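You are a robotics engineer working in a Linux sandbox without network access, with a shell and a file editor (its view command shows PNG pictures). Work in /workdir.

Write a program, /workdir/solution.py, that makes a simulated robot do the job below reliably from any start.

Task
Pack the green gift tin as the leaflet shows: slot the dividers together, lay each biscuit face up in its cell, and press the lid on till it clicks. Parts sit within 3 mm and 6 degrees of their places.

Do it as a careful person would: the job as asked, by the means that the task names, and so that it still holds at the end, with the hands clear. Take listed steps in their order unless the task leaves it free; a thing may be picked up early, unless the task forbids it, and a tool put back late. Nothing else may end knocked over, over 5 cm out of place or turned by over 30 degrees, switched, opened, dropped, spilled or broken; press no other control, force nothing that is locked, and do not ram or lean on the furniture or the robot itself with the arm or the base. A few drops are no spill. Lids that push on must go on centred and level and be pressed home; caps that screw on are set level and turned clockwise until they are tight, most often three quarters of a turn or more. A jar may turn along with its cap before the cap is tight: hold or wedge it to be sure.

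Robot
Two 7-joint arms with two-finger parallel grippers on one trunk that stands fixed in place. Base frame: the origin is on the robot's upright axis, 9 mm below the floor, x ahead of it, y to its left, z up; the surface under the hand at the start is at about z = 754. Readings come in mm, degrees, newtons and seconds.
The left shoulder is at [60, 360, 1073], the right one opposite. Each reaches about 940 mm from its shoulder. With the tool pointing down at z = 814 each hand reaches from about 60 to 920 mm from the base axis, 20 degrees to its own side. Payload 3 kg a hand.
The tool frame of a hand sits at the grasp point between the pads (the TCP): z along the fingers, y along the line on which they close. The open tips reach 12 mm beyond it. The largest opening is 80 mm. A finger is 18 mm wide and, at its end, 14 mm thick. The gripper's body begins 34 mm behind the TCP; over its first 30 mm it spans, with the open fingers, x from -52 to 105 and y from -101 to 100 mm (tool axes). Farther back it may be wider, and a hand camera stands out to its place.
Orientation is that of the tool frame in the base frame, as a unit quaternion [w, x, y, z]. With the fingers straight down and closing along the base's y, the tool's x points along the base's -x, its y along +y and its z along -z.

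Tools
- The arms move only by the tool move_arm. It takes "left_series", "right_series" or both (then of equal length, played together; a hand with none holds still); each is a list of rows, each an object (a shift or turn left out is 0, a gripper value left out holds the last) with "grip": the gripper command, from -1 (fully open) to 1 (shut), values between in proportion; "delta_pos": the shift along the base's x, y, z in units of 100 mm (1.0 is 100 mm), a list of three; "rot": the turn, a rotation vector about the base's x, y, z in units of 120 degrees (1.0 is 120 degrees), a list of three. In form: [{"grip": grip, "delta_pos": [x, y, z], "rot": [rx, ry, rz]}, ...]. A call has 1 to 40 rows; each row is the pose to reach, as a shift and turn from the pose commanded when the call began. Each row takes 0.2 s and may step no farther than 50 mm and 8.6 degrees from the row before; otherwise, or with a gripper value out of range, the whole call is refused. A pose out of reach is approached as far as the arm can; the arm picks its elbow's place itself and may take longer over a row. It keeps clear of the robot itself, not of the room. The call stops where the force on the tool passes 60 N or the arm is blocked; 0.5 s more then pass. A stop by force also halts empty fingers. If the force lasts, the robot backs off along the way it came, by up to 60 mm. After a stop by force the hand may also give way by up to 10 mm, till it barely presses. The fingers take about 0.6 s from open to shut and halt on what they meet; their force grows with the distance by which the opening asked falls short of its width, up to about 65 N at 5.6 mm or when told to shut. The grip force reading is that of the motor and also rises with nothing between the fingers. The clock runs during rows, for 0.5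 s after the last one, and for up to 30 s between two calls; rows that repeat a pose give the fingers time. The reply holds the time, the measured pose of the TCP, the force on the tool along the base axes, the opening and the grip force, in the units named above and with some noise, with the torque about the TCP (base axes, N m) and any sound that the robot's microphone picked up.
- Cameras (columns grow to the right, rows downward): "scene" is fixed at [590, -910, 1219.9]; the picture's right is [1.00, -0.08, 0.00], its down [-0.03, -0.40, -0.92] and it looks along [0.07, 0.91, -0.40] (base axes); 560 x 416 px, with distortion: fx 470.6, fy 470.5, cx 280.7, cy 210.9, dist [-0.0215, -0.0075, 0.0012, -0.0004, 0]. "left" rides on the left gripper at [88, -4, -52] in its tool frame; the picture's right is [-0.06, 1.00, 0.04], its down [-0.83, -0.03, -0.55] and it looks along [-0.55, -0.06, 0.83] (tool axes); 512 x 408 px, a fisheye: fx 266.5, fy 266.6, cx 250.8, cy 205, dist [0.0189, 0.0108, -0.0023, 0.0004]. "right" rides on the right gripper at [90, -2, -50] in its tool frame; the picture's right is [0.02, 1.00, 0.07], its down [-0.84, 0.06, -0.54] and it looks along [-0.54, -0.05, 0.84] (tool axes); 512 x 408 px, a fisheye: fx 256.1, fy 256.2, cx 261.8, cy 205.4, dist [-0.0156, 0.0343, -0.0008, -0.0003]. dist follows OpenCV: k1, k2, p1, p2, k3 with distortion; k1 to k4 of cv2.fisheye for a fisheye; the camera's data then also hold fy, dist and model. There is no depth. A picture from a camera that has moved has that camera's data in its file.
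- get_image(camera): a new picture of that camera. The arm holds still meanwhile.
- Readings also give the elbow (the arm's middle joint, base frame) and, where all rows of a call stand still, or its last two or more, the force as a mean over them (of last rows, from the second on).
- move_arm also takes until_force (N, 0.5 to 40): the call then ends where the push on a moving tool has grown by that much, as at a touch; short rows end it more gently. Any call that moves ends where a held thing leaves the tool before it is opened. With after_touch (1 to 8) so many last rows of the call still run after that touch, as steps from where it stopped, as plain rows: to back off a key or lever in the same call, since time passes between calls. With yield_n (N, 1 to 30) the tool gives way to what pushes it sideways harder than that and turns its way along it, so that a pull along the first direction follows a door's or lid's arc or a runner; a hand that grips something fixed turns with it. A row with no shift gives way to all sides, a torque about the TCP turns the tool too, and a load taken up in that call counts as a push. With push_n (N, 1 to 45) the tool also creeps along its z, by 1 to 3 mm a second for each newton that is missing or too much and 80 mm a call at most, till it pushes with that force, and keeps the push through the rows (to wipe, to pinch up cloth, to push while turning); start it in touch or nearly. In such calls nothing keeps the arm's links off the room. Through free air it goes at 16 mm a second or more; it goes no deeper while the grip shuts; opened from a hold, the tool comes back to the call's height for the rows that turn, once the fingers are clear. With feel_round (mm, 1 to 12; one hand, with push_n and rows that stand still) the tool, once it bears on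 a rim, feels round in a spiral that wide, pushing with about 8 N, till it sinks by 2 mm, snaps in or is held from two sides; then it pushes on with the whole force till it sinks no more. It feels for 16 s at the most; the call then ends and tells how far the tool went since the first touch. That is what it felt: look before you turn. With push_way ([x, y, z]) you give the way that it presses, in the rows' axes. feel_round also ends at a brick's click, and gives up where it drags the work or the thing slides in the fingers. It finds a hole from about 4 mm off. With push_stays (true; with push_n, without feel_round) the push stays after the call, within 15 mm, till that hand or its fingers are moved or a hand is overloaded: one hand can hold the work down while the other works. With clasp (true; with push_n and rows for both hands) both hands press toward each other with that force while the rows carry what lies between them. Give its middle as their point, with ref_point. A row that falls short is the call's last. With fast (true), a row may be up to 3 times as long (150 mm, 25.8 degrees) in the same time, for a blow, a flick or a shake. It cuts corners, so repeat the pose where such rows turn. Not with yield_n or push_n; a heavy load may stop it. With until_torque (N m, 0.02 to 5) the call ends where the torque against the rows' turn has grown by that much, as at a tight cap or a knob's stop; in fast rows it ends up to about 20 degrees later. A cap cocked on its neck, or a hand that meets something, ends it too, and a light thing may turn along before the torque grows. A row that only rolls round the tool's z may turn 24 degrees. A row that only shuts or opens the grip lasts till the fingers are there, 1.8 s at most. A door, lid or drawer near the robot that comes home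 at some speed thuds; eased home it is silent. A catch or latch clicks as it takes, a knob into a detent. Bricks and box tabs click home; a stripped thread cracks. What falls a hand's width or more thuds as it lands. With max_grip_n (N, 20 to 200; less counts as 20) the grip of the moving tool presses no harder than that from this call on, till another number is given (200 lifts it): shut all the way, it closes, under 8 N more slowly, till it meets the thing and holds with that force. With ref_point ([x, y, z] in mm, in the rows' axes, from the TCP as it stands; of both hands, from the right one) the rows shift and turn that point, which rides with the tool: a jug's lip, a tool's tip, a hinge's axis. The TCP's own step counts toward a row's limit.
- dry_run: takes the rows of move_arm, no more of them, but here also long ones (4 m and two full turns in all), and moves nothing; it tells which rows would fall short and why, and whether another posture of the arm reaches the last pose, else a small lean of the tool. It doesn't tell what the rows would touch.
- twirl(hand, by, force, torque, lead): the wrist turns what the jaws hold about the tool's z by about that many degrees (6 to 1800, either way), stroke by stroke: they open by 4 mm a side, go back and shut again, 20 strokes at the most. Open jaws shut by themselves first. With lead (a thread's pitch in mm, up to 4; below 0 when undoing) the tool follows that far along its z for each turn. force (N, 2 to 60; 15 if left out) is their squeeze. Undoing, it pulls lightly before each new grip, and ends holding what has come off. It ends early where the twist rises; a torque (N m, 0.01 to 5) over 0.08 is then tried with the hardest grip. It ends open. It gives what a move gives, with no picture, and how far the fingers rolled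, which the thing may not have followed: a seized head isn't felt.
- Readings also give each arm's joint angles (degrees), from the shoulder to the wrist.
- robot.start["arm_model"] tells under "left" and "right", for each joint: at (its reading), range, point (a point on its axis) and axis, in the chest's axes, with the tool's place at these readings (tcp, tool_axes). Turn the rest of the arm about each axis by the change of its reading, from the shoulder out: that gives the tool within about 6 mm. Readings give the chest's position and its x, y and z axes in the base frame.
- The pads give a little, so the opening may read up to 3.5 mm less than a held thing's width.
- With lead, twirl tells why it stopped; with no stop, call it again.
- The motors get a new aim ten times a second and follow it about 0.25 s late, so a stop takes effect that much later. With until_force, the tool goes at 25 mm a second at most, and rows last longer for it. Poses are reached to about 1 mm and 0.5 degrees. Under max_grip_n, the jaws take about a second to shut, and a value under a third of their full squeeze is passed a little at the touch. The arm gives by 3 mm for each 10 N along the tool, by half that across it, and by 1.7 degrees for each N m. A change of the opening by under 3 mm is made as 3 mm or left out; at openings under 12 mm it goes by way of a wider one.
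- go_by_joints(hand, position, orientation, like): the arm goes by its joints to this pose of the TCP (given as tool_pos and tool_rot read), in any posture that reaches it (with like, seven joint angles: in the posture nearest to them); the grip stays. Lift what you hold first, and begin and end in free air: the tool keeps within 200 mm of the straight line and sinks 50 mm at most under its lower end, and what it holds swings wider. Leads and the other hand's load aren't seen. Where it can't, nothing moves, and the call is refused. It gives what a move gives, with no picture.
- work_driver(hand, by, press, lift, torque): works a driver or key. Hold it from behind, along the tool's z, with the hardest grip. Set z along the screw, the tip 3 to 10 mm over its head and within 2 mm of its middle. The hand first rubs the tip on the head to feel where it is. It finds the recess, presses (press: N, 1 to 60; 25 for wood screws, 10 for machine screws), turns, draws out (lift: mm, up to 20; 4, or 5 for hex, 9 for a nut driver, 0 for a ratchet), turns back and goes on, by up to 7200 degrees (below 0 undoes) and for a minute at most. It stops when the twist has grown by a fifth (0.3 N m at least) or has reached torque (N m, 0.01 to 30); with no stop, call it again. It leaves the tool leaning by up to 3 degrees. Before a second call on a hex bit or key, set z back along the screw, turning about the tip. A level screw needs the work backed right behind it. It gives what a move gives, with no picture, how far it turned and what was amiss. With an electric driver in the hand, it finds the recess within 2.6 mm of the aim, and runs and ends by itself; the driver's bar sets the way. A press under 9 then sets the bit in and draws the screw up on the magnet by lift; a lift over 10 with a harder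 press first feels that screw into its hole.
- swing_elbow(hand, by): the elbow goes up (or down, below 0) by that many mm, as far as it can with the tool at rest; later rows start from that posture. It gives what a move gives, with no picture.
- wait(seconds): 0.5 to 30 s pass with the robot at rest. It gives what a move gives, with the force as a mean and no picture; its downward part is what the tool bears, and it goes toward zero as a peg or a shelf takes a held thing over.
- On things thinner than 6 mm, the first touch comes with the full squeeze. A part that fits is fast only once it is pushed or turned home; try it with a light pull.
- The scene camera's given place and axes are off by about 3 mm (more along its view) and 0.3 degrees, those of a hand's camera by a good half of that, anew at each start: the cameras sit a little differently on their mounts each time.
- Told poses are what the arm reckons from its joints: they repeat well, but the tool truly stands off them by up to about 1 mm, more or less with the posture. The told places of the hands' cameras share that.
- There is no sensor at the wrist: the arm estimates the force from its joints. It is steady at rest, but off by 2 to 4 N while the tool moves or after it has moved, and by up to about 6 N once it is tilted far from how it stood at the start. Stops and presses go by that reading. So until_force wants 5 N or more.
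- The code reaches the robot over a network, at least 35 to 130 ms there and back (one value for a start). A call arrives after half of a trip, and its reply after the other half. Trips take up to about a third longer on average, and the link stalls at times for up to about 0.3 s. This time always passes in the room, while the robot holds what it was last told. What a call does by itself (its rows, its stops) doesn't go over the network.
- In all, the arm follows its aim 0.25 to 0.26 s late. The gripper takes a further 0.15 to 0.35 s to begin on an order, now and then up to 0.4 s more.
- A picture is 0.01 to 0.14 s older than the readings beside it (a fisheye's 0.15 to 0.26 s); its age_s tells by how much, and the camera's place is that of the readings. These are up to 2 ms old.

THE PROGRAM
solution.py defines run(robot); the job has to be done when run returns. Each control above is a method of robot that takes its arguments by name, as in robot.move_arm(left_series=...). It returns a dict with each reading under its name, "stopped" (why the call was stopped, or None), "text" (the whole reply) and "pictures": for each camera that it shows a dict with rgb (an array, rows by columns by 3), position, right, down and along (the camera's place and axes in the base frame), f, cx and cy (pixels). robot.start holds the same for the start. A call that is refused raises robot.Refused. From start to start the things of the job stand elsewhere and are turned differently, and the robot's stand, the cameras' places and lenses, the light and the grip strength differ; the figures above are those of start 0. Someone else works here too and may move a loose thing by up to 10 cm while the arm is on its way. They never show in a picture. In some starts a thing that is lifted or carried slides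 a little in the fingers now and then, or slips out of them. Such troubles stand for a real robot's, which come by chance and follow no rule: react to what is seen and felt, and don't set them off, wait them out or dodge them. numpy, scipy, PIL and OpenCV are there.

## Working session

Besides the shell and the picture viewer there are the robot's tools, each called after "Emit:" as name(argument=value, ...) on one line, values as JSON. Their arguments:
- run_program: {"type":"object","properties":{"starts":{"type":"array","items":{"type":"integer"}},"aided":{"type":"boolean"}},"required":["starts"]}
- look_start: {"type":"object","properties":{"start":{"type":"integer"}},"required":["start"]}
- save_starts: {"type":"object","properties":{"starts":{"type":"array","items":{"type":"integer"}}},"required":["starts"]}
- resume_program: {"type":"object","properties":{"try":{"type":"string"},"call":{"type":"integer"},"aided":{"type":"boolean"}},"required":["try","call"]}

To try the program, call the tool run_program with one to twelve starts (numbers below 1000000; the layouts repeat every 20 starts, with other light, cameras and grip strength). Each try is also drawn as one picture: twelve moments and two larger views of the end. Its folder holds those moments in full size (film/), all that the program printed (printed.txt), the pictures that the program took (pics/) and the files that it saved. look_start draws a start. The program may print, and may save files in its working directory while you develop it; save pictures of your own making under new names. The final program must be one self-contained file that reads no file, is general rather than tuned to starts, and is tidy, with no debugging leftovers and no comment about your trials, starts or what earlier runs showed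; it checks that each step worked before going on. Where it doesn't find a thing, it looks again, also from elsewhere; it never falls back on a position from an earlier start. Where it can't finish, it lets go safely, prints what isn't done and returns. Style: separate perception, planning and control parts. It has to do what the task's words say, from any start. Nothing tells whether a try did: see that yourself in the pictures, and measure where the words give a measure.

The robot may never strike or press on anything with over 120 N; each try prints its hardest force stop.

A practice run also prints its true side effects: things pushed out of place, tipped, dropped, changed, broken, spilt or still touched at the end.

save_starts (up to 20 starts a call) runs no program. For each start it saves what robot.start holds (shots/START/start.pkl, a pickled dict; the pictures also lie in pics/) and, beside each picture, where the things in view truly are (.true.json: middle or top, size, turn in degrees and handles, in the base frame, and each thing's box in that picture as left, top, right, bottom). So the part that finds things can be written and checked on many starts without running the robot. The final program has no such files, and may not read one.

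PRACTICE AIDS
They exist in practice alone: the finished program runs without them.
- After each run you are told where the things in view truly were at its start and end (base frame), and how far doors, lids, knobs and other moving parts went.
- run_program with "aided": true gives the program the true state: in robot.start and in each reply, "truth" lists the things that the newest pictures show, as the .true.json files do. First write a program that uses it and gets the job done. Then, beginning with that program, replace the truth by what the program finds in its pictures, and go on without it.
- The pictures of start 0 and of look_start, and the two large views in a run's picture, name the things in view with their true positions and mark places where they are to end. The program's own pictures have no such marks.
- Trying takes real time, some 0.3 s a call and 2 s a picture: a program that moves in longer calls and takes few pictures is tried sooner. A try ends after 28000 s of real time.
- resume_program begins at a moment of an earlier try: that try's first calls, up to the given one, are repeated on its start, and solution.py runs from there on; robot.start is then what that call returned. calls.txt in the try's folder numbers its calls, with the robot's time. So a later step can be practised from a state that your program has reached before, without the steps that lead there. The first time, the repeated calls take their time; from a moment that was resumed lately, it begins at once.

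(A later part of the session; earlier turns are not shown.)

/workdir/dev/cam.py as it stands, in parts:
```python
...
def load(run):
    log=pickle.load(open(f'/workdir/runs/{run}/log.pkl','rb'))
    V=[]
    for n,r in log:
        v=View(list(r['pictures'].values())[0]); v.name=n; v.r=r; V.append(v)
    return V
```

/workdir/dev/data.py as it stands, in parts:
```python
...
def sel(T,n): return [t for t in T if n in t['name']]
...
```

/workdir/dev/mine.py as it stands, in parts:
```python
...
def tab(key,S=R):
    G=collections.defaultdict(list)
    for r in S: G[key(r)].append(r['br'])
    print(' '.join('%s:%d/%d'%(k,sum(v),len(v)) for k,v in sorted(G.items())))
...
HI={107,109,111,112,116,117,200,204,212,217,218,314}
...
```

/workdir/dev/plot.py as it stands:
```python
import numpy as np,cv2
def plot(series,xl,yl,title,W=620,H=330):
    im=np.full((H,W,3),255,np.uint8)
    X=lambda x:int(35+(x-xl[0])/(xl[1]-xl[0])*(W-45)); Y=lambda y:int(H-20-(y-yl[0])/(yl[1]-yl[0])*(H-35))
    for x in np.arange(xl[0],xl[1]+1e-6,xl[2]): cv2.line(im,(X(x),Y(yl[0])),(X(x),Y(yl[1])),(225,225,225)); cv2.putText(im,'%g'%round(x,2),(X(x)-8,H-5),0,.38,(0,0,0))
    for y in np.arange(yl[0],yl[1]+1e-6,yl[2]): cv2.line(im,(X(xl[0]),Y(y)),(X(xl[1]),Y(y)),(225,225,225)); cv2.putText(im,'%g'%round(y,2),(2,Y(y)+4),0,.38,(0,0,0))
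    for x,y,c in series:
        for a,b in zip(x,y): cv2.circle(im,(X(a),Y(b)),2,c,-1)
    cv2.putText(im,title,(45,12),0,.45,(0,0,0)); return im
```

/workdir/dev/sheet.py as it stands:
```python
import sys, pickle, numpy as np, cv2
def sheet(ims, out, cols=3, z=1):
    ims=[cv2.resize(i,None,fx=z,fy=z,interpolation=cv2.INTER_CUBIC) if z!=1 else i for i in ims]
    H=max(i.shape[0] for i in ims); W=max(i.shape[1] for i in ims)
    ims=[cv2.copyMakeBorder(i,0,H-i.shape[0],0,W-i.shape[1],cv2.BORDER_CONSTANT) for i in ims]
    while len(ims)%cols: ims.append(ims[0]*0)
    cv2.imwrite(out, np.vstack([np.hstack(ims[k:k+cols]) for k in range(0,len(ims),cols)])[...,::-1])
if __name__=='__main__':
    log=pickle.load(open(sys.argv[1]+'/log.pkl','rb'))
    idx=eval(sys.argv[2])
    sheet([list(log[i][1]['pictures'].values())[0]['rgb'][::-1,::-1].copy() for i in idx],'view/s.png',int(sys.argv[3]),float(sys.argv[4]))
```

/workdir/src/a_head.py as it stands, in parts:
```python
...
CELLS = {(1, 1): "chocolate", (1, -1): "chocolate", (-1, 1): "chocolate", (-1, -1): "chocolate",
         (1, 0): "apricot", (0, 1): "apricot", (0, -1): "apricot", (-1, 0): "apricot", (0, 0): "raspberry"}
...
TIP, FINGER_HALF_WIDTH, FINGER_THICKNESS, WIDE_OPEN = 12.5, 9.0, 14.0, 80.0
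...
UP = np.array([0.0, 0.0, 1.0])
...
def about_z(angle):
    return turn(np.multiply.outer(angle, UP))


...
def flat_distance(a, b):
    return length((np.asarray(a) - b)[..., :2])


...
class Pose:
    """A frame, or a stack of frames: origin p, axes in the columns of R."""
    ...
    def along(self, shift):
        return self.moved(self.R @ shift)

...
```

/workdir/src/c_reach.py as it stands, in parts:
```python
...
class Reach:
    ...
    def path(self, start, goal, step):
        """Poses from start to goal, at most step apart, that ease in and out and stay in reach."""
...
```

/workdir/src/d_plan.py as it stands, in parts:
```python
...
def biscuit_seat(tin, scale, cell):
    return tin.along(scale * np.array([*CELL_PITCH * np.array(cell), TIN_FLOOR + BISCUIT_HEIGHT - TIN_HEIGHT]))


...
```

Emit:
run_program(starts=[219,217,109,112,205,204], aided=true)

```text
start 219: the program ran to its end; ended at 607 s after 387 calls; force stops 0; side effects: none; picture: runs/042_start219/film.png
truly, at the start (base frame, mm): green gift tin middle [738.0, -37.0, 758.0], turned 85.0 degrees; card divider middle [518.0, 186.0, 759.0], turned 96.0 degrees; card divider middle [549.0, 189.0, 759.0], turned 96.0 degrees; card divider middle [581.0, 192.0, 759.0], turned 96.0 degrees; card divider middle [612.0, 195.0, 759.0], turned 96.0 degrees; chocolate sandwich biscuit middle [600.0, -275.0, 751.0], turned -176.0 degrees; chocolate sandwich biscuit middle [559.0, -350.0, 751.0], turned 36.0 degrees; chocolate sandwich biscuit middle [650.0, -452.0, 751.0], turned -168.0 degrees; chocolate sandwich biscuit middle [719.0, -382.0, 751.0], turned -85.0 degrees; apricot sandwich biscuit middle [562.0, -443.0, 750.0], turned 126.0 degrees; apricot sandwich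 biscuit middle [692.0, -299.0, 750.0], turned 154.0 degrees; apricot sandwich biscuit middle [641.0, -371.0, 750.0], turned 130.0 degrees; apricot sandwich biscuit middle [730.0, -491.0, 750.0], turned 56.0 degrees; raspberry sandwich biscuit middle [762.0, -300.0, 750.0], turned 41.0 degrees; gift tin lid middle [756.0, 274.0, 769.0], turned -48.0 degrees; small baking tray middle [665.0, -382.0, 745.0], turned -98.0 degrees
truly, at the end (base frame, mm): green gift tin middle [716.0, -30.0, 758.0], turned 85.0 degrees; gift tin lid middle [716.0, -30.0, 785.0], turned -95.0 degrees; gift tin leaflet middle [968.0, -116.0, 863.0], turned -83.0 degrees; divider board middle [669.0, 200.0, 746.0], turned -84.0 degrees; small baking tray middle [665.0, -382.0, 745.0], turned -98.0 degrees
Could not lay the raspberry biscuit in cell (0, 0): it has moved.
The tin is packed and its lid has clicked shut.

start 217: the program ran to its end; ended at 726 s after 442 calls; force stops 0; side effects: linzer apricot broken; picture: runs/042_start217/film.png
truly, at the start (base frame, mm): green gift tin middle [714.0, 161.0, 772.0], turned -89.0 degrees; card divider middle [466.0, 421.0, 773.0], turned 87.0 degrees; card divider middle [498.0, 420.0, 773.0], turned 87.0 degrees; card divider middle [531.0, 418.0, 773.0], turned 88.0 degrees; card divider middle [563.0, 417.0, 773.0], turned 87.0 degrees; chocolate sandwich biscuit middle [707.0, -111.0, 765.0], turned 13.0 degrees; chocolate sandwich biscuit middle [528.0, -127.0, 765.0], turned -137.0 degrees; chocolate sandwich biscuit middle [638.0, -241.0, 765.0], turned -73.0 degrees; chocolate sandwich biscuit middle [712.0, -198.0, 765.0], turned -60.0 degrees; apricot sandwich biscuit middle [541.0, -221.0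, 764.0], turned -25.0 degrees; apricot sandwich biscuit middle [629.0, -68.0, 764.0], turned 179.0 degrees; apricot sandwich biscuit middle [615.0, -140.0, 764.0], turned 22.0 degrees; apricot sandwich biscuit middle [704.0, -45.0, 764.0], turned -56.0 degrees; raspberry sandwich biscuit middle [528.0, -39.0, 764.0], turned -14.0 degrees; gift tin lid middle [717.0, 480.0, 783.0], turned 117.0 degrees; divider board middle [622.0, 415.0, 759.0], turned -93.0 degrees
truly, at the end (base frame, mm): green gift tin middle [682.0, 144.0, 772.0], turned -89.0 degrees; card divider middle [682.0, 113.0, 772.0], turned 1.0 degrees; card divider middle [682.0, 176.0, 772.0], turned 1.0 degrees; card divider middle [651.0, 144.0, 772.0], turned 90.0 degrees; card divider middle [713.0, 145.0, 773.0], turned 91.0 degrees; chocolate sandwich biscuit middle [745.0, 82.0, 764.0], turned 30.0 degrees; chocolate sandwich biscuit middle [744.0, 208.0, 764.0], turned -119.0 degrees; chocolate sandwich biscuit middle [620.0, 80.0, 764.0], turned -60.0 degrees; chocolate sandwich biscuit middle [618.0, 206.0, 764.0], turned -60.0 degrees; apricot sandwich biscuit middle [-8938.0, 19107.0, -59985.0], turned -25.0 degrees; apricot sandwich biscuit middle [746.0, 144.0, 764.0], turned -144.0 degrees; apricot sandwich biscuit middle [682.0, 207.0, 764.0], turned 72.0 degrees; apricot sandwich biscuit middle [683.0, 79.0, 764.0], turned -71.0 degrees; raspberry sandwich biscuit middle [528.0, -39.0, 764.0], turned -14.0 degrees; gift tin lid middle [717.0, 480.0, 783.0], turned 117.0 degrees; divider board middle [621.0, 414.0, 759.0], turned -93.0 degrees
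Could not lay the apricot biscuit in cell (-1, 0): none lies face up.
Could not lay the apricot biscuit in cell (-1, 0): it left the fingers.
Could not lay the apricot biscuit in cell (-1, 0): none lies face up.
Could not lay the apricot biscuit in cell (-1, 0): none lies face up.
Not done: lay the apricot biscuit in cell (-1, 0); lay the raspberry biscuit in cell (0, 0); set the lid on; press the lid home.

start 109: the program ran to its end; ended at 909 s after 595 calls; force stops 0; side effects: none; picture: runs/042_start109/film.png
truly, at the start (base frame, mm): green gift tin middle [718.0, 81.0, 773.0], turned 120.0 degrees; card divider middle [452.0, 329.0, 774.0], turned -80.0 degrees; card divider middle [482.0, 334.0, 774.0], turned 100.0 degrees; card divider middle [513.0, 339.0, 774.0], turned 100.0 degrees; card divider middle [543.0, 344.0, 774.0], turned 100.0 degrees; chocolate sandwich biscuit middle [679.0, -233.0, 766.0], turned 41.0 degrees; chocolate sandwich biscuit middle [653.0, -173.0, 766.0], turned 152.0 degrees; chocolate sandwich biscuit middle [751.0, -316.0, 766.0], turned -68.0 degrees; chocolate sandwich biscuit middle [735.0, -228.0, 766.0], turned -70.0 degrees; apricot sandwich biscuit middle [551.0, -228.0, 765.0], turned 25.0 degrees; apricot sandwich biscuit middle [562.0, -342.0, 765.0], turned -43.0 degrees; apricot sandwich biscuit middle [764.0, -149.0, 765.0], turned -4.0 degrees; apricot sandwich biscuit middle [564.0, -168.0, 765.0], turned 36.0 degrees; raspberry sandwich biscuit middle [640.0, -316.0, 765.0], turned -117.0 degrees; gift tin lid middle [660.0, 359.0, 784.0], turned -172.0 degrees; small baking tray middle [662.0, -240.0, 760.0], turned -96.0 degrees
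truly, at the end (base frame, mm): green gift tin middle [755.0, 58.0, 773.0], turned 119.0 degrees; gift tin lid middle [755.0, 58.0, 799.0], turned -152.0 degrees; gift tin leaflet middle [975.0, 45.0, 880.0], turned -99.0 degrees; small baking tray middle [662.0, -240.0, 760.0], turned -96.0 degrees; divider board middle [597.0, 354.0, 761.0], turned -80.0 degrees
Could not lay the chocolate biscuit in cell (1, 1): it lies off the middle of its cell.
Could not lay the chocolate biscuit in cell (1, 1): it lies off the middle of its cell.
The tin is packed and its lid has clicked shut.

start 112: the program ran to its end; ended at 596 s after 388 calls; force stops 0; side effects: none; picture: runs/042_start112/film.png
truly, at the start (base frame, mm): green gift tin middle [698.0, 232.0, 756.0], turned -101.0 degrees; card divider middle [441.0, 521.0, 757.0], turned 88.0 degrees; card divider middle [472.0, 519.0, 757.0], turned 88.0 degrees; card divider middle [504.0, 518.0, 757.0], turned 88.0 degrees; card divider middle [535.0, 517.0, 757.0], turned 88.0 degrees; chocolate sandwich biscuit middle [594.0, -53.0, 748.0], turned -111.0 degrees; chocolate sandwich biscuit middle [564.0, -153.0, 748.0], turned 99.0 degrees; chocolate sandwich biscuit middle [668.0, -226.0, 748.0], turned 59.0 degrees; chocolate sandwich biscuit middle [762.0, -121.0, 748.0], turned -16.0 degrees; apricot sandwich biscuit middle [597.0, -198.0, 748.0], turned 151.0 degrees; apricot sandwich biscuit middle [740.0, -38.0, 748.0], turned 77.0 degrees; apricot sandwich biscuit middle [679.0, -152.0, 748.0], turned 173.0 degrees; apricot sandwich biscuit middle [744.0, -209.0, 748.0], turned -156.0 degrees; raspberry sandwich biscuit middle [653.0, -61.0, 748.0], turned 80.0 degrees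; gift tin lid middle [660.0, 513.0, 767.0], turned 88.0 degrees; small baking tray middle [669.0, -128.0, 743.0], turned -89.0 degrees
truly, at the end (base frame, mm): green gift tin middle [635.0, 199.0, 756.0], turned -102.0 degrees; gift tin lid middle [635.0, 199.0, 782.0], turned 78.0 degrees; gift tin leaflet middle [968.0, 209.0, 873.0], turned -79.0 degrees; divider board middle [591.0, 515.0, 743.0], turned -92.0 degrees; small baking tray middle [669.0, -128.0, 743.0], turned -89.0 degrees
Could not lay the apricot biscuit in cell (-1, 0): it has moved.
The tin is packed and its lid has clicked shut.

start 205: the program ran to its end; ended at 574 s after 362 calls; force stops 0; side effects: none; picture: runs/042_start205/film.png
truly, at the start (base frame, mm): green gift tin middle [780.0, -53.0, 762.0], turned 83.0 degrees; card divider middle [613.0, 233.0, 763.0], turned -84.0 degrees; card divider middle [648.0, 237.0, 763.0], turned 96.0 degrees; card divider middle [683.0, 241.0, 763.0], turned 96.0 degrees; card divider middle [717.0, 245.0, 763.0], turned 96.0 degrees; chocolate sandwich biscuit middle [677.0, -333.0, 753.0], turned -128.0 degrees; chocolate sandwich biscuit middle [581.0, -415.0, 753.0], turned -22.0 degrees; chocolate sandwich biscuit middle [649.0, -520.0, 753.0], turned 124.0 degrees; chocolate sandwich biscuit middle [790.0, -333.0, 753.0], turned -167.0 degrees; apricot sandwich biscuit middle [574.0, -494.0, 752.0], turned 165.0 degrees; apricot sandwich biscuit middle [617.0, -349.0, 752.0], turned 140.0 degrees; apricot sandwich biscuit middle [667.0, -447.0, 752.0], turned -124.0 degrees; apricot sandwich biscuit middle [760.0, -512.0, 752.0], turned -108.0 degrees; raspberry sandwich biscuit middle [749.0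, -443.0, 752.0], turned -101.0 degrees; gift tin lid middle [904.0, 330.0, 772.0], turned 154.0 degrees; small baking tray middle [683.0, -433.0, 746.0], turned -97.0 degrees
truly, at the end (base frame, mm): green gift tin middle [723.0, -20.0, 762.0], turned 82.0 degrees; card divider middle [728.0, 13.0, 762.0], turned -8.0 degrees; card divider middle [718.0, -54.0, 762.0], turned 172.0 degrees; card divider middle [690.0, -15.0, 762.0], turned 82.0 degrees; card divider middle [757.0, -25.0, 762.0], turned 82.0 degrees; chocolate sandwich biscuit middle [798.0, 36.0, 753.0], turned -128.0 degrees; chocolate sandwich biscuit middle [781.0, -97.0, 753.0], turned -7.0 degrees; chocolate sandwich biscuit middle [665.0, 56.0, 753.0], turned 112.0 degrees; chocolate sandwich biscuit middle [647.0, -78.0, 753.0], turned -157.0 degrees; apricot sandwich biscuit middle [574.0, -494.0, 752.0], turned 165.0 degrees; apricot sandwich biscuit middle [792.0, -29.0, 753.0], turned 136.0 degrees; apricot sandwich biscuit middle [715.0, -87.0, 753.0], turned -153.0 degrees; apricot sandwich biscuit middle [732.0, 47.0, 753.0], turned -80.0 degrees; raspberry sandwich biscuit middle [749.0, -443.0, 752.0], turned -101.0 degrees; gift tin lid middle [904.0, 330.0, 772.0], turned 154.0 degrees; gift tin leaflet middle [1022.0, -138.0, 879.0], turned -92.0 degrees
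Could not lay the apricot biscuit in cell (-1, 0): none lies face up.
Could not lay the apricot biscuit in cell (-1, 0): none lies face up.
Could not lay the apricot biscuit in cell (-1, 0): none lies face up.
Could not lay the apricot biscuit in cell (-1, 0): none lies face up.
Not done: lay the apricot biscuit in cell (-1, 0); lay the raspberry biscuit in cell (0, 0); set the lid on; press the lid home.

start 204: the program ran to its end; ended at 589 s after 377 calls; force stops 0; side effects: none; picture: runs/042_start204/film.png
truly, at the start (base frame, mm): green gift tin middle [758.0, 178.0, 762.0], turned 26.0 degrees; card divider middle [568.0, 475.0, 763.0], turned 94.0 degrees; card divider middle [602.0, 478.0, 763.0], turned 94.0 degrees; card divider middle [637.0, 480.0, 763.0], turned 94.0 degrees; card divider middle [671.0, 483.0, 763.0], turned 94.0 degrees; chocolate sandwich biscuit middle [666.0, -89.0, 753.0], turned 24.0 degrees; chocolate sandwich biscuit middle [715.0, -136.0, 753.0], turned -87.0 degrees; chocolate sandwich biscuit middle [810.0, -191.0, 753.0], turned -66.0 degrees; chocolate sandwich biscuit middle [864.0, -110.0, 753.0], turned 16.0 degrees; apricot sandwich biscuit middle [707.0, -229.0, 753.0], turned -150.0 degrees; apricot sandwich biscuit middle [846.0, 9.0, 753.0], turned 87.0 degrees; apricot sandwich biscuit middle [790.0, -105.0, 753.0], turned -54.0 degrees; apricot sandwich biscuit middle [910.0, -157.0, 753.0], turned 3.0 degrees; raspberry sandwich biscuit middle [744.0, -64.0, 753.0], turned 116.0 degrees; gift tin lid middle [819.0, 586.0, 773.0], turned -7.0 degrees; small baking tray middle [784.0, -125.0, 747.0], turned -69.0 degrees
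truly, at the end (base frame, mm): green gift tin middle [689.0, 138.0, 762.0], turned 26.0 degrees; gift tin lid middle [689.0, 138.0, 792.0], turned -63.0 degrees; small baking tray middle [784.0, -125.0, 747.0], turned -69.0 degrees; gift tin leaflet middle [1072.0, 168.0, 871.0], turned -84.0 degrees; divider board middle [733.0, 488.0, 749.0], turned -86.0 degrees
Could not lay the chocolate biscuit in cell (1, -1): it has moved.
The tin is packed and its lid has clicked shut.
```

```bash
cd /workdir && grep -h "\] tin" runs/042_*/notes.txt; echo; grep -c "swing" runs/042_*/notes.txt; grep -h "swing\|go_by" runs/042_*/notes.txt | head -12; echo 217;  grep -v "press\|seated\|clamp\|cells\|swing" runs/042_start217/notes.txt | cut -c1-260; echo 205; grep "biscuits\|!!" runs/042_start205/notes.txt | cut -c1-260; echo 109; grep -v "press\|clamp\|swing" runs/042_start109/notes.txt | cut -c1-160 | head -42
```

```text
[20] tin [718.41  80.71 791.17] 29.9 0.9296 753.98 ([718.0, 81.0, 773.0], 120.0, 0.928, [754.0, 792.0])
[20] tin [698.09 232.27 774.97] -10.86 0.9485 737.03 ([698.0, 232.0, 756.0], -101.0, 0.948, [737.0, 775.0])
[20] tin [758.08 177.96 783.25] 26.34 1.0498 741.26 ([758.0, 178.0, 762.0], 26.0, 1.052, [741.0, 783.0])
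[20] tin [780.33 -52.17 782.93] -7.19 1.0590 740.57 ([780.0, -53.0, 762.0], 83.0, 1.062, [741.0, 783.0])
[20] tin [713.97 160.64 792.07] 0.77 0.9863 752.62 ([714.0, 161.0, 772.0], -89.0, 0.99, [752.0, 792.0])
[20] tin [737.4  -37.22 777.45] -4.86 0.9601 739.04 ([738.0, -37.0, 758.0], 85.0, 0.959, [739.0, 778.0])

runs/042_start109/notes.txt:3
runs/042_start112/notes.txt:1
runs/042_start204/notes.txt:0
runs/042_start205/notes.txt:0
runs/042_start217/notes.txt:2
runs/042_start219/notes.txt:0
[138] swing_elbow left [[34.1, -9.2, -44.3], [34.1, -9.2, -44.3]]
[142] swing_elbow left [[34.7, -8.9, -40.6], [34.7, -8.9, -40.6]]
[464] swing_elbow left [[34.3, -42.5, -41.2], [-1.9, -32.6, -6.8]]
[73] swing_elbow left [[-22.0, 33.1, 42.4], [-3.9, 27.1, 23.4]]
[74] swing_elbow left [[-13.8, 41.0, 40.7], [-1.9, 35.9, 26.3]]
[109] swing_elbow left [[-21.7, 38.2, 42.5], [-9.4, 33.0, 28.3]]
217
[20] tin [713.97 160.64 792.07] 0.77 0.9863 752.62 ([714.0, 161.0, 772.0], -89.0, 0.99, [752.0, 792.0])
[20] STEP find the tin True t 45.3
[24] biscuits [('c', 707, -109, 15, 0), ('c', 712, -197, 15, 0), ('r', 526, -37, 19, 5), ('c', 636, -240, 15, 8), ('a', 703, -42, 15, 1), ('a', 613, -139, 15, 2), ('r', 539, -220, 15, 1), ('a', 627, -65, 15, 2), ('c', 525, -125, 17, 0)]
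[38] prepared [683.28 143.74 792.4 ] 0.88 6 9 94
[38] STEP bring the tin within reach True t 85.4
[73] STEP slot in divider 1 True t 127.8
[74] !! travel<go<look_at<beside<find_card<slot_card None None ['row 1']
[108] STEP slot in divider 2 True t 170.0
[109] !! travel<go<look_at<beside<find_card<slot_card None None ['row 1']
[147] STEP slot in divider 3 True t 215.2
[189] STEP slot in divider 4 True t 269.1
[196] cradle left over ask 1.52 15.2 lean 0.16
[205] STEP lay the chocolate biscuit in cell (1, 1) True t 290.4
[212] cradle left over ask 1.52 15.3 lean 10.02
[235] RUB [ 1.74 -1.19  0.  ] -2.67
[238] STEP lay the chocolate biscuit in cell (1, -1) True t 331.8
[246] cradle right over ask 1.92 16.6 lean 10.07
[255] STEP lay the chocolate biscuit in cell (-1, 1) True t 361.9
[261] !! <genexpr><_follow<lower<fetch_biscuit<lay_biscuit stopped in row 6 (right hand): the force on the tool changed by as much as was asked; the commanded pose now lies on the row's line, as far along as the tool got None []
[263] cradle right over ask 1.92 15.1 lean 0.11
[272] STEP lay the chocolate biscuit in cell (-1, -1) True t 390.2
[280] cradle left over ask 1.82 15.8 lean 0.11
[289] STEP lay the apricot biscuit in cell (1, 0) True t 419.3
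[296] cradle left over ask 1.82 16.6 lean 0.16
[305] STEP lay the apricot biscuit in cell (0, 1) True t 441.4
[312] cradle left over ask 1.82 16.1 lean 0.26
[322] STEP lay the apricot biscuit in cell (0, -1) True t 465.3
[327] biscuits [('r', 527, -38, 20, 5), ('r', 540, -221, 17, 0)]
[328] STEP lay the apricot biscuit in cell (-1, 0) False t 479.7
[334] biscuits [('r', 527, -39, 21, 1), ('a', 541, -221, 20, 2), ('c', 738, 196, 33, 16)]
[341] cradle right over ask 1.82 17.0 lean 0.16
[342] !! <genexpr><_follow<move<travel<go<deliver_biscuit<lay_biscuit stopped in row 4 (right hand): the held thing left the tool; the commanded pose is now the measured one crash []
[343] STEP lay the apricot biscuit in cell (-1, 0) False t 509.9
[393] biscuits [('r', 527, -37, 18, 8), ('c', 738, 200, 30, 13)]
[394] STEP lay the apricot biscuit in cell (-1, 0) False t 627.1
[441] biscuits [('r', 527, -41, 15, 2)]
[442] STEP lay the apricot biscuit in cell (-1, 0) False t 726.5
[442] cpu 123.79
205
[24] biscuits [('c', 650, -522, 17, 0), ('c', 790, -334, 19, 1), ('c', 677, -334, 19, 1), ('c', 582, -416, 19, 0), ('r', 575, -494, 18, 2), ('r', 748, -443, 19, 1), ('a', 617, -350, 18, 2), ('a', 667, -447, 19, 1), ('a', 760, -512, 19, 0)]
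[263] !! <genexpr><_follow<lower<fetch_biscuit<lay_biscuit stopped in row 6 (right hand): the force on the tool changed by as much as was asked; the commanded pose now lies on the row's line, as far along as the tool got None []
[326] biscuits [('r', 575, -495, 17, 2), ('r', 749, -444, 17, 0)]
[333] biscuits [('r', 575, -497, 15, 2), ('r', 750, -446, 14, 0)]
[354] biscuits [('r', 750, -447, 14, 1), ('c', 663, 48, 30, 1), ('r', 574, -492, 21, 1)]
[361] biscuits [('r', 574, -498, 13, 2), ('r', 750, -447, 12, 0)]
109
[20] tin [718.41  80.71 791.17] 29.9 0.9296 753.98 ([718.0, 81.0, 773.0], 120.0, 0.928, [754.0, 792.0])
[20] STEP find the tin True t 48.1
[24] biscuits [('c', 735, -229, 16, 0), ('c', 752, -317, 16, 1), ('c', 679, -233, 15, 0), ('c', 653, -173, 16, 0), ('a', 561, -343, 15, 4), ('a', 765, -149, 15,
[27] prepared [718.41  80.71 791.17] 29.9 6 9 44
[27] STEP bring the tin within reach True t 63.2
[27] seated None None
[61] seated True [ 93.35  -0.85  -2.82 -92.65  -1.2   -1.24]
[61] STEP slot in divider 1 True t 108.0
[61] seated None None
[97] seated True [ 93.41  -1.28  -2.97 -92.58  -1.47  -1.42]
[97] STEP slot in divider 2 True t 155.6
[97] seated None None
[135] seated True [ 9.307e+01  5.200e-01  2.800e-01 -9.293e+01  1.400e-01 -2.000e-02]
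[135] STEP slot in divider 3 True t 202.5
[135] seated None None
[138] !! travel<go<look_at<beside<find_card<slot_card None None ['row 1']
[142] !! travel<go<look_at<beside<find_card<slot_card None None ['row 1']
[176] seated True [ 9.289e+01 -1.400e-01  9.800e-01 -9.311e+01 -3.000e-02  2.500e-01]
[176] STEP slot in divider 4 True t 252.3
[183] cradle left over ask 1.8 15.6 lean 9.91
[192] cells c2.5/1(1.9/1)
[205] RUB [ 2.29 -0.89  0.  ] 0.55
[208] cells c2.6/-0(2.9/-0)
[221] RUB [ 2.41 -1.05  0.  ] -0.07
[224] cells c3.1/-1(2.9/-0)
[235] RUB [ 2.85 -1.23  0.  ] -1.34
[238] cells c3.1/1(3.4/1)
[249] RUB [ 2.81 -1.25  0.  ] 0.97
[252] cells c2.7/-1(3.1/0)
[265] RUB [ 2.37 -1.33  0.  ] -1.28
[268] cells c2.6/-0(2.5/1)
[269] STEP lay the chocolate biscuit in cell (1, 1) False t 382.7
[271] cells c2.5/1(2.5/1)
[283] RUB [ 2.16 -1.26  0.  ] 1.38
[286] cells c2.3/0(2.5/0)
[299] RUB [ 1.87 -1.28  0.  ] 0.04
[302] cells c2.8/0(3.1/0)
[313] RUB [ 2.47 -1.33  0.  ] 0.45
[316] cells c2.7/1(3.4/-0)
[328] RUB [ 2.41 -1.3   0.  ] 0.81
[331] cells c2.9/-0(3.9/-1)
[342] RUB [ 2.48 -1.44  0.  ] -0.23
```

```bash
cd /workdir && cat > dev/t10.py <<'E'
exec(open('/workdir/dev/data.py').read())
SC=pickle.load(open('dev/sc.pkl','rb')); import re
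ALL=[]
for f in sorted(glob.glob('runs/%s_*/rec.pkl'%sys.argv[1])):
    run=f.split('/')[1]; log=pickle.load(open(f,'rb')); sc=SC[int(run.split('start')[1])%20]; print(run); cr=None
    for i,(n,kw,r,tag) in enumerate(log):
        side='left' if 'left_series' in kw else 'right'
        def hand(r):
            w,x,y,z=r[side+'_tool_rot']; return Pose(np.array(r[side+'_tool_pos']),Rotation.from_quat([x,y,z,w]).as_matrix())
        def B(r): return min(sel(r['truth'],'biscuit'),key=lambda t:flat_distance(t['centre'],r[side+'_tool_pos']))
        if 'cradle' in tag: cr=r
        if 'release<deliver' in tag:
            r0=log[i-1][2]; h=hand(r0); T=sel(r['truth'],'green gift')[0]; tin=Pose(np.array(T['centre']),about_z(T['yaw']))
            seat=min((biscuit_seat(tin,sc,c).p for c in CELLS),key=lambda p:flat_distance(p,h.p)); F=about_z(h.yaw)
            e0=((B(r0)['centre']-seat)@F)[:2]; e1=((B(r)['centre']-seat)@F)[:2]; h0=hand(cr)
            g0=((B(cr)['centre']-h0.along(TIP*UP).p)@about_z(h0.yaw))[:2]; g1=((B(r0)['centre']-h.along(TIP*UP).p)@F)[:2]
            ALL.append([*g0,*(g1-g0),*(e0-g1),*e0,*(e1-e0),*e1])
            if len(sys.argv)>2: print('  ',side[0],'%4d %3d'%(h.yaw,np.degrees(np.arcsin(h.R[2,0]))),'grip',g0.round(1),'slid',(g1-g0).round(1),'before',e0.round(1),'after',e1.round(1))
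print('grip, slid, tips-seat, before, drop, after'); print(np.mean(ALL,0)); print(np.std(ALL,0))
E
python3 dev/t10.py 042 v; grep -c RUB runs/042*/notes.txt
```

```text
042_start109
   l  -30  -9 grip [ 0.3 -0.4] slid [-0.3 -0.3] before [-1.9 -0.2] after [-1.9 -0.2]
   r -151  30 grip [0.5 0.2] slid [ 0.4 -0.9] before [1.1 0.3] after [1.1 0.3]
   r   29   0 grip [1.3 0.5] slid [-0.2  0.3] before [ 0.6 -0.6] after [ 0.6 -0.6]
   r   29   0 grip [0.4 1. ] slid [-0.1 -0.4] before [ 0.1 -0.2] after [ 0.1 -0.2]
   l  -61 -10 grip [1.  0.2] slid [-0.1 -0.8] before [ 0.7 -0.4] after [ 0.7 -0.4]
   l  -38   0 grip [ 1.4 -0.3] slid [-0.2  0.3] before [2.1 0.4] after [2.1 0.4]
   r   25  -9 grip [0.9 0.6] slid [-0.6 -0.4] before [ 1.1 -0.5] after [ 1.1 -0.5]
   r   69   0 grip [1.5 0.8] slid [ 0.2 -0.2] before [ 1.1 -0.7] after [ 1.1 -0.7]
   r   72 -10 grip [1.3 0.1] slid [0.  0.1] before [ 0.3 -1. ] after [ 0.3 -1. ]
042_start112
   l  -12   0 grip [-0.3 -0.4] slid [ 0.  -0.5] before [-2.3  0.7] after [-2.3  0.7]
   l  -11   0 grip [-0.2  0.1] slid [ 0.2 -0.4] before [-1.   0.9] after [-1.   0.9]
   r   49 -18 grip [-1.6  0.7] slid [-0.   0.3] before [-1.  -0.6] after [-1.  -0.6]
   r   49   0 grip [0.5 0.1] slid [-0.3  0.6] before [ 1.4 -0.3] after [ 1.4 -0.3]
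   l    2   0 grip [ 1.3 -1.1] slid [-0.5  0.5] before [0.6 0.6] after [0.6 0.6]
   l  -20  -9 grip [ 0.1 -1.1] slid [0.1 1. ] before [0.1 0.6] after [0.1 0.6]
   r   24   0 grip [-0.2  0.8] slid [0.1 0.1] before [1.2 1.1] after [1.2 1.1]
   r   37   0 grip [0.8 0.8] slid [-1.1 -0.6] before [-0.  -0.8] after [ 0.6 -0. ]
   l -101   0 grip [ 0.6 -0.7] slid [1.6 0.4] before [0.8 1.2] after [0.8 1.2]
042_start204
   l  -34   0 grip [ 0.  -0.2] slid [ 0.9 -0.5] before [0.7 0. ] after [0.7 0. ]
   l  -33   0 grip [ 0.8 -0.3] slid [-0.7 -0.1] before [ 0.6 -1.6] after [ 0.6 -1.6]
   r   25   0 grip [-0.2  0.1] slid [-0.2 -0.6] before [-0.7 -0.1] after [-1.6  0.4]
   r -243  25 grip [-1.3  0. ] slid [ 0.7 -0.2] before [2.  0.8] after [2.  0.8]
   r -153  30 grip [0.  0.6] slid [ 0.4 -0.7] before [1.  0.1] after [1.  0.1]
   r   48 -10 grip [0.2 0.1] slid [ 0.3 -0.2] before [ 0.4 -0.3] after [ 0.4 -0.3]
   r -225  29 grip [-1.1  0.3] slid [-0.2 -0.4] before [0.3 0.4] after [0.3 0.4]
   l  -49  29 grip [1.3 0.6] slid [-1.2 -0.8] before [-0.5  0.2] after [-0.5  0.2]
   l -108 -10 grip [ 0.3 -0.2] slid [0.8 0.3] before [1.9 0.6] after [1.9 0.6]
042_start205
   r   22 -17 grip [0.5 0.4] slid [-1.1 -0.3] before [-2.3 -1. ] after [-2.3 -1. ]
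   r   22   0 grip [0.5 0.2] slid [ 0.7 -0.1] before [ 0.1 -0.3] after [ 0.1 -0.3]
   r   23   0 grip [ 0.  -0.2] slid [-0.  0.] before [-2.1 -2.1] after [-2.1 -2.1]
   r   23   0 grip [0.2 0.6] slid [ 0.4 -0.5] before [ 0.6 -0.4] after [ 0.6 -0.4]
   r    1  -9 grip [ 0.8 -0.1] slid [-0.3  0.5] before [1.7 0.4] after [1.7 0.4]
   r    9   0 grip [-0.1  0.7] slid [ 0.  -0.3] before [-0.5 -0.2] after [-0.5 -0.2]
   r    0   0 grip [ 1.5 -0.1] slid [-0.8  1. ] before [1.5 0.3] after [1.5 0.3]
042_start217
   l    0   0 grip [-0.2 -0.2] slid [0.9 0. ] before [-0.2 -0.4] after [-0.2 -0.4]
   l  -27 -10 grip [ 0.3 -0.5] slid [0.3 0.5] before [-2.7 -0. ] after [-2.7 -0. ]
   r   30  -9 grip [-0.9  0.1] slid [ 0.3 -0.5] before [ 0.3 -0.4] after [ 0.3 -0.4]
   r   30   0 grip [0.8 0.4] slid [ 0.  -1.1] before [0.4 0.3] after [0.4 0.3]
   l   -8   0 grip [2.2 0.1] slid [-0.4  0. ] before [ 0.8 -1. ] after [ 0.8 -1. ]
   l    4   0 grip [ 0.9 -0.4] slid [ 0.5 -0.1] before [ 1.1 -0.4] after [ 1.1 -0.4]
   l  -70   0 grip [ 0.5 -0.5] slid [ 0.2 -0. ] before [ 1.5 -0.7] after [ 1.5 -0.7]
042_start219
   r   27 -10 grip [ 0.8 -0.3] slid [0.2 0.3] before [-0.   1.3] after [-0.   1.3]
   r   24   0 grip [ 1.7 -0.5] slid [-0.2  0.5] before [0.4 0.5] after [0.4 0.5]
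   r   25   0 grip [ 1.5 -0.6] slid [-0.2  0.1] before [-0.4 -0.5] after [-0.4 -0.5]
   r   25   0 grip [0.8 0. ] slid [ 0.7 -0.1] before [-3.6  0.5] after [-3.6  0.5]
   r   26   0 grip [ 1.1 -0.4] slid [0.2 0.5] before [1.3 0.9] after [1.3 0.9]
   r    4   0 grip [ 1.5 -0.5] slid [0.1 0.4] before [ 0.6 -0.3] after [ 0.6 -0.3]
   r    4   0 grip [ 0.2 -0.7] slid [0.3 0.2] before [ 0.3 -0.8] after [ 0.3 -0.8]
   r   17   0 grip [ 0.5 -0.4] slid [0.8 0.2] before [ 1.1 -0.7] after [ 0.1 -0.4]
   r   17   0 grip [ 1.4 -0.1] slid [ 0.4 -0.3] before [0. 0.] after [0. 0.]
grip, slid, tips-seat, before, drop, after
[ 0.52 -0.01  0.07 -0.06 -0.38 -0.02  0.21 -0.09 -0.02  0.03  0.18 -0.06]
[0.78 0.49 0.54 0.46 1.28 0.84 1.24 0.69 0.2  0.13 1.25 0.68]
runs/042_start109/notes.txt:15
runs/042_start112/notes.txt:1
runs/042_start204/notes.txt:0
runs/042_start205/notes.txt:1
runs/042_start217/notes.txt:1
runs/042_start219/notes.txt:1
```

```bash
cd /workdir && python3 dev/allgrips.py && cat > dev/t5.py <<'E'
exec(open('dev/mine.py').read())
SC=pickle.load(open('dev/sc.pkl','rb'))
for r in R: r['pe2']=r['pe']+45.5*(SC[r['start']%20]-r['sc']); r['run_up']=r['o0']-r['ask']
S=[r for r in R if r['start'] in HI and 1.15<r['pe2']<1.95 and r['run'][:3] not in('036','037','038','028','029','030')]
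for r in S:
    if r['br']: print(r['run'],r['kind'],'cap',r['cap'],r['prevcap'],'pe %.2f th %.1f runup %.1f lean %.0f dt %.1f'%(r['pe2'],r['th'],r['run_up'],r['lean'],r['dt']),r['n'],r['d'],r['first'])
for cap in (20,200):
    C=[r for r in S if r['cap']==cap]; print('cap',cap)
    tab(lambda r:round(r['run_up']),C); tab(lambda r:r['first'],C); tab(lambda r:r['start'],C); tab(lambda r:round(r['pe2'],1),C); tab(lambda r:r['prevcap'],C); tab(lambda r:round(r['lean']/5)*5,C)
E
python3 dev/t5.py
```

```text
020_start212 choc cap 20 200 pe 1.35 th 7.3 runup 10.6 lean 10 dt 1.7 3 [  2.5   0.6 -10.1] True
021_start109 apri cap 20 20 pe 1.31 th 1.1 runup 3.9 lean 10 dt 1.3 3 [ -1.   -1.1 -10.1] False
021_start109 apri cap 200 200 pe 1.28 th 7.5 runup 4.3 lean 18 dt 1.5 3 [ -3.8  -2.1 -11.2] True
021_start109 choc cap 200 200 pe 1.45 th 1.1 runup 4.1 lean 10 dt 2.3 3 [ -1.9   1.7 -10.6] False
021_start109 choc cap 20 20 pe 1.28 th 4.3 runup 4.3 lean 18 dt 2.0 3 [ -3.6   0.  -11. ] False
021_start112 apri cap 200 200 pe 1.37 th 2.3 runup 4.1 lean 10 dt 1.4 3 [-2.1 -0.3 -9.7] False
021_start112 choc cap 200 200 pe 1.16 th 10.6 runup 4.3 lean 18 dt 1.6 3 [ -3.   -2.5 -11.4] False
021_start112 choc cap 200 20 pe 1.44 th 4.4 runup 10.2 lean 0 dt 1.8 3 [ -0.1   1.2 -10.2] False
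021_start112 apri cap 200 20 pe 1.40 th 2.4 runup 11.0 lean 10 dt 2.2 3 [ -1.4  -0.1 -10.5] False
021_start112 rasp cap 200 200 pe 1.63 th 9.8 runup 4.4 lean 18 dt 1.7 3 [ -3.6  -1.3 -11.6] False
021_start112 apri cap 200 200 pe 1.47 th 7.1 runup 4.2 lean 18 dt 2.1 3 [ -2.    3.1 -10.6] False
021_start212 apri cap 20 200 pe 1.60 th 0.2 runup 10.5 lean 10 dt 1.9 3 [-2.2  1.6 -9.8] False
021_start212 choc cap 20 200 pe 1.38 th 8.9 runup 10.6 lean 18 dt 1.9 3 [ -3.6  -1.6 -11.8] False
021_start212 choc cap 20 200 pe 1.64 th 0.9 runup 10.3 lean 0 dt 2.6 3 [ -0.1  -0.2 -10.4] False
021_start212 apri cap 20 200 pe 1.29 th 5.7 runup 10.4 lean 10 dt 2.7 3 [ -1.9  -1.9 -10.4] False
021_start212 apri cap 200 20 pe 1.22 th 10.9 runup 11.3 lean 0 dt 2.1 3 [-0.6  0.8 -9.2] False
021_start212 choc cap 20 20 pe 1.72 th 5.5 runup 4.3 lean 10 dt 2.1 3 [ -2.2  -0.9 -11.1] False
021_start212 apri cap 200 200 pe 1.40 th 8.9 runup 4.5 lean 18 dt 2.2 3 [ -3.    2.6 -10.8] True
023_start112 apri cap 20 200 pe 1.20 th 11.0 runup 6.2 lean 18 dt 2.0 3 [ -2.7   2.8 -10.8] False
023_start212 apri cap 200 200 pe 1.30 th 11.2 runup 7.5 lean 18 dt 1.3 3 [ -2.9   3.1 -10.3] False
023_start314 choc cap 200 200 pe 1.31 th 10.2 runup 7.4 lean 18 dt 1.4 3 [ -3.9  -1.2 -10.1] False
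032_start212 apri cap 200 200 pe 1.68 th 0.8 runup 10.6 lean 0 dt 1.3 3 [-0.2 -0.1 -8.7] False
032_start217 choc cap 200 200 pe 1.51 th 0.4 runup 10.1 lean 10 dt 1.5 3 [ -1.4  -1.1 -10.7] False
032_start217 apri cap 200 200 pe 1.58 th 1.7 runup 10.2 lean 18 dt 1.8 3 [ -4.3  -1.9 -11.1] False
032_start217 choc cap 200 200 pe 1.47 th 1.5 runup 10.0 lean 10 dt 2.2 3 [ -1.7  -1.5 -11. ] False
033_start109 choc cap 200 200 pe 1.54 th 0.9 runup 10.4 lean 0 dt 1.6 3 [ 0.  -1.3 -4.1] True
033_start109 choc cap 200 200 pe 1.66 th 1.0 runup 10.5 lean 10 dt 1.9 3 [-2.1  0.4 -5.6] True
cap 20
3:0/14 4:3/35 5:0/17 6:1/9 7:0/4 8:0/6 9:0/6 10:3/29 11:2/135 12:0/44
False:8/241 True:1/58
107:0/65 109:2/25 112:1/61 116:0/43 200:0/44 204:0/8 212:6/29 217:0/6 218:0/4 314:0/14
1.2:1/20 1.3:3/40 1.4:2/39 1.5:0/35 1.6:2/40 1.7:1/35 1.8:0/34 1.9:0/56
20:3/160 200:6/139
0:1/101 10:5/92 20:3/101 25:0/1 30:0/4
cap 200
3:0/2 4:6/56 5:1/10 6:0/10 7:2/11 8:0/7 9:0/10 10:6/145 11:3/277 12:0/41
False:14/524 True:4/45
107:0/12 109:4/45 111:0/3 112:6/86 116:0/46 117:0/2 200:0/131 212:4/89 217:3/50 314:1/105
1.2:2/17 1.3:3/23 1.4:4/30 1.5:5/47 1.6:2/61 1.7:2/93 1.8:0/120 1.9:0/178
20:3/57 200:15/512
0:4/190 10:6/186 20:8/193
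```

```bash
cd /workdir && cat > dev/t5.py <<'E'
import sys; sys.path.insert(0,'dev')
exec(open('dev/mine.py').read())
from plot import plot
from sheet import sheet
SC=pickle.load(open('dev/sc.pkl','rb'))
for r in R: r['pe2']=r['pe']+45.5*(SC[r['start']%20]-r['sc'])
ims=[]
for cap in (20,200):
  for sts in ((109,112),(212,217),(200,314,116)):
    S=[r for r in R if r['start'] in sts and r['cap']==cap and r['n']==3 and r['pe2']<3.5 and r['run'][:3] not in('036','037','038','028','029','030')]
    ims.append(plot([([r['pe2'] for r in S if r['br']==b],[r['dt']+np.random.uniform(-.04,.04) for r in S if r['br']==b],c) for b,c in((False,(0,0,255)),(True,(255,0,0)))],(0,3.5,.5),(1,3.5,.5),f'{sts} cap {cap} dt vs pe'))
sheet(ims,'/tmp/a.png',3)
E
python3 dev/t5.py; grep -n "_send\|open_to" dev/ex1[0-9].py | cut -c1-220 | head -50
```

```text
dev/ex11.py:31:            A._send([(Pose(now(),about_z(rng.uniform(-4,4)))*g)]*2,w+so,max_grip_n=200); so2=A.opening-w
dev/ex11.py:33:            A._send([A.aim]*3,ask,max_grip_n=mx)
dev/ex11.py:36:            A._send([A.aim]*2,w+14,max_grip_n=200)
dev/ex11.py:37:        A._send([A.aim]*2,w+9)
dev/ex11.py:40:_s=Arm._send
dev/ex11.py:41:def _send(self,*a,**k):
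dev/ex11.py:44:Arm._send=_send
dev/ex12.py:14:        A._send([h.raised(5*(cap==20))]*2,o0,max_grip_n=200); o=A.opening; t0=REC.log[-1][2]['time_s']
dev/ex12.py:15:        st=A._send([h],ask,max_grip_n=cap); t1=REC.log[-1][2]['time_s']; a=(A.opening,A.squeeze)
dev/ex12.py:19:    A.open_to(50); A.move(h.raised(18)); A.lower(h)
dev/ex12.py:23:    A.open_to(50)
dev/ex12.py:25:_s=Arm._send
dev/ex12.py:26:def _send(self,*a,**k):
dev/ex12.py:29:Arm._send=_send
dev/ex13.py:22:            A.open_to(w-1.9); place=Pose(tinp.p+(TIN_FLOOR+BISCUIT_HEIGHT-TIN_HEIGHT)*s*UP-[30,30,0],now().R); opt=grasps(11*s,np.arange(0,360,22.5),[0.]); hs=place*opt
dev/ex13.py:23:            h=hs[A.reach.cost(hs).argmin()]; P.go(h.raised(20)); A.lower(h.raised(1)); A.open_to(w+9)
dev/ex13.py:24:        else: A.open_to(w-9); A.open_to(w+9)
dev/ex13.py:30:        A._send([A.aim],o0,max_grip_n=200); A.move(h.raised(5)); o=A.opening; t0=REC.log[-1][2]['time_s']; A.heard=''
dev/ex13.py:31:        st=A._send([h],w-pinch,max_grip_n=cap); t1=REC.log[-1][2]['time_s']; a=(A.opening,A.squeeze)
dev/ex13.py:34:    A.open_to(w+9)
dev/ex13.py:36:_s=Arm._send
dev/ex13.py:37:def _send(self,*a,**k):
dev/ex13.py:40:Arm._send=_send
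dev/ex14.py:30:            A._send([h]*2,w+9,max_grip_n=200)
dev/ex14.py:45:            A._send([A.aim]*2,w+9,max_grip_n=200)
dev/ex14.py:46:        A._send([A.aim]*2,w+9)
dev/ex14.py:49:_s=Arm._send
dev/ex14.py:50:def _send(self,*a,**k):
dev/ex14.py:53:Arm._send=_send
dev/ex15.py:31:            A._send([Pose(q.p+[*rng.normal(0,.4,2),0],q.R).spun(th)*g]*2,w+9,max_grip_n=200)
dev/ex15.py:32:            A._send([A.aim]*3,w-pinch)
dev/ex15.py:35:            A._send([A.aim]*2,w+9)
dev/ex15.py:36:        A._send([A.aim]*2,w+9)
dev/ex15.py:39:_s=Arm._send
dev/ex15.py:40:def _send(self,*a,**k):
dev/ex15.py:43:Arm._send=_send
dev/ex16.py:31:            A.open_to(w+9); continue
dev/ex16.py:36:            A._send([h]*2+[h.raised(-z) for z in (3,5,7,9,9)],w+9,max_grip_n=200); f0=A.upward_force; z0=A.pose.p[2]-h.p[2]
dev/ex16.py:37:            A._send([A.aim]*3,w-pinch); s0=(round(A.opening-w,1),A.squeeze,A.heard)
dev/ex16.py:38:            A._send([h]*3)
dev/ex16.py:41:            A._send([A.aim]*2,w+9)
dev/ex16.py:42:        A._send([A.aim]*2,w+9)
dev/ex16.py:45:_s=Arm._send
dev/ex16.py:46:def _send(self,*a,**k):
dev/ex16.py:49:Arm._send=_send
dev/ex17.py:13:    A.open_to(50); A.move(h.raised(18)); A.lower(h)
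dev/ex17.py:28:            A.open_to(w+9); c=[t for t in REC.log[-1][2]['truth'] if 'tin lid' in t['name']][0]['centre']; h=Pose(at_height(c,top.p[2]),top.R)*g; A.move(h)
dev/ex17.py:29:    A.open_to(50)
dev/ex17.py:31:_s=Arm._send
dev/ex17.py:32:def _send(self,*a,**k):
```

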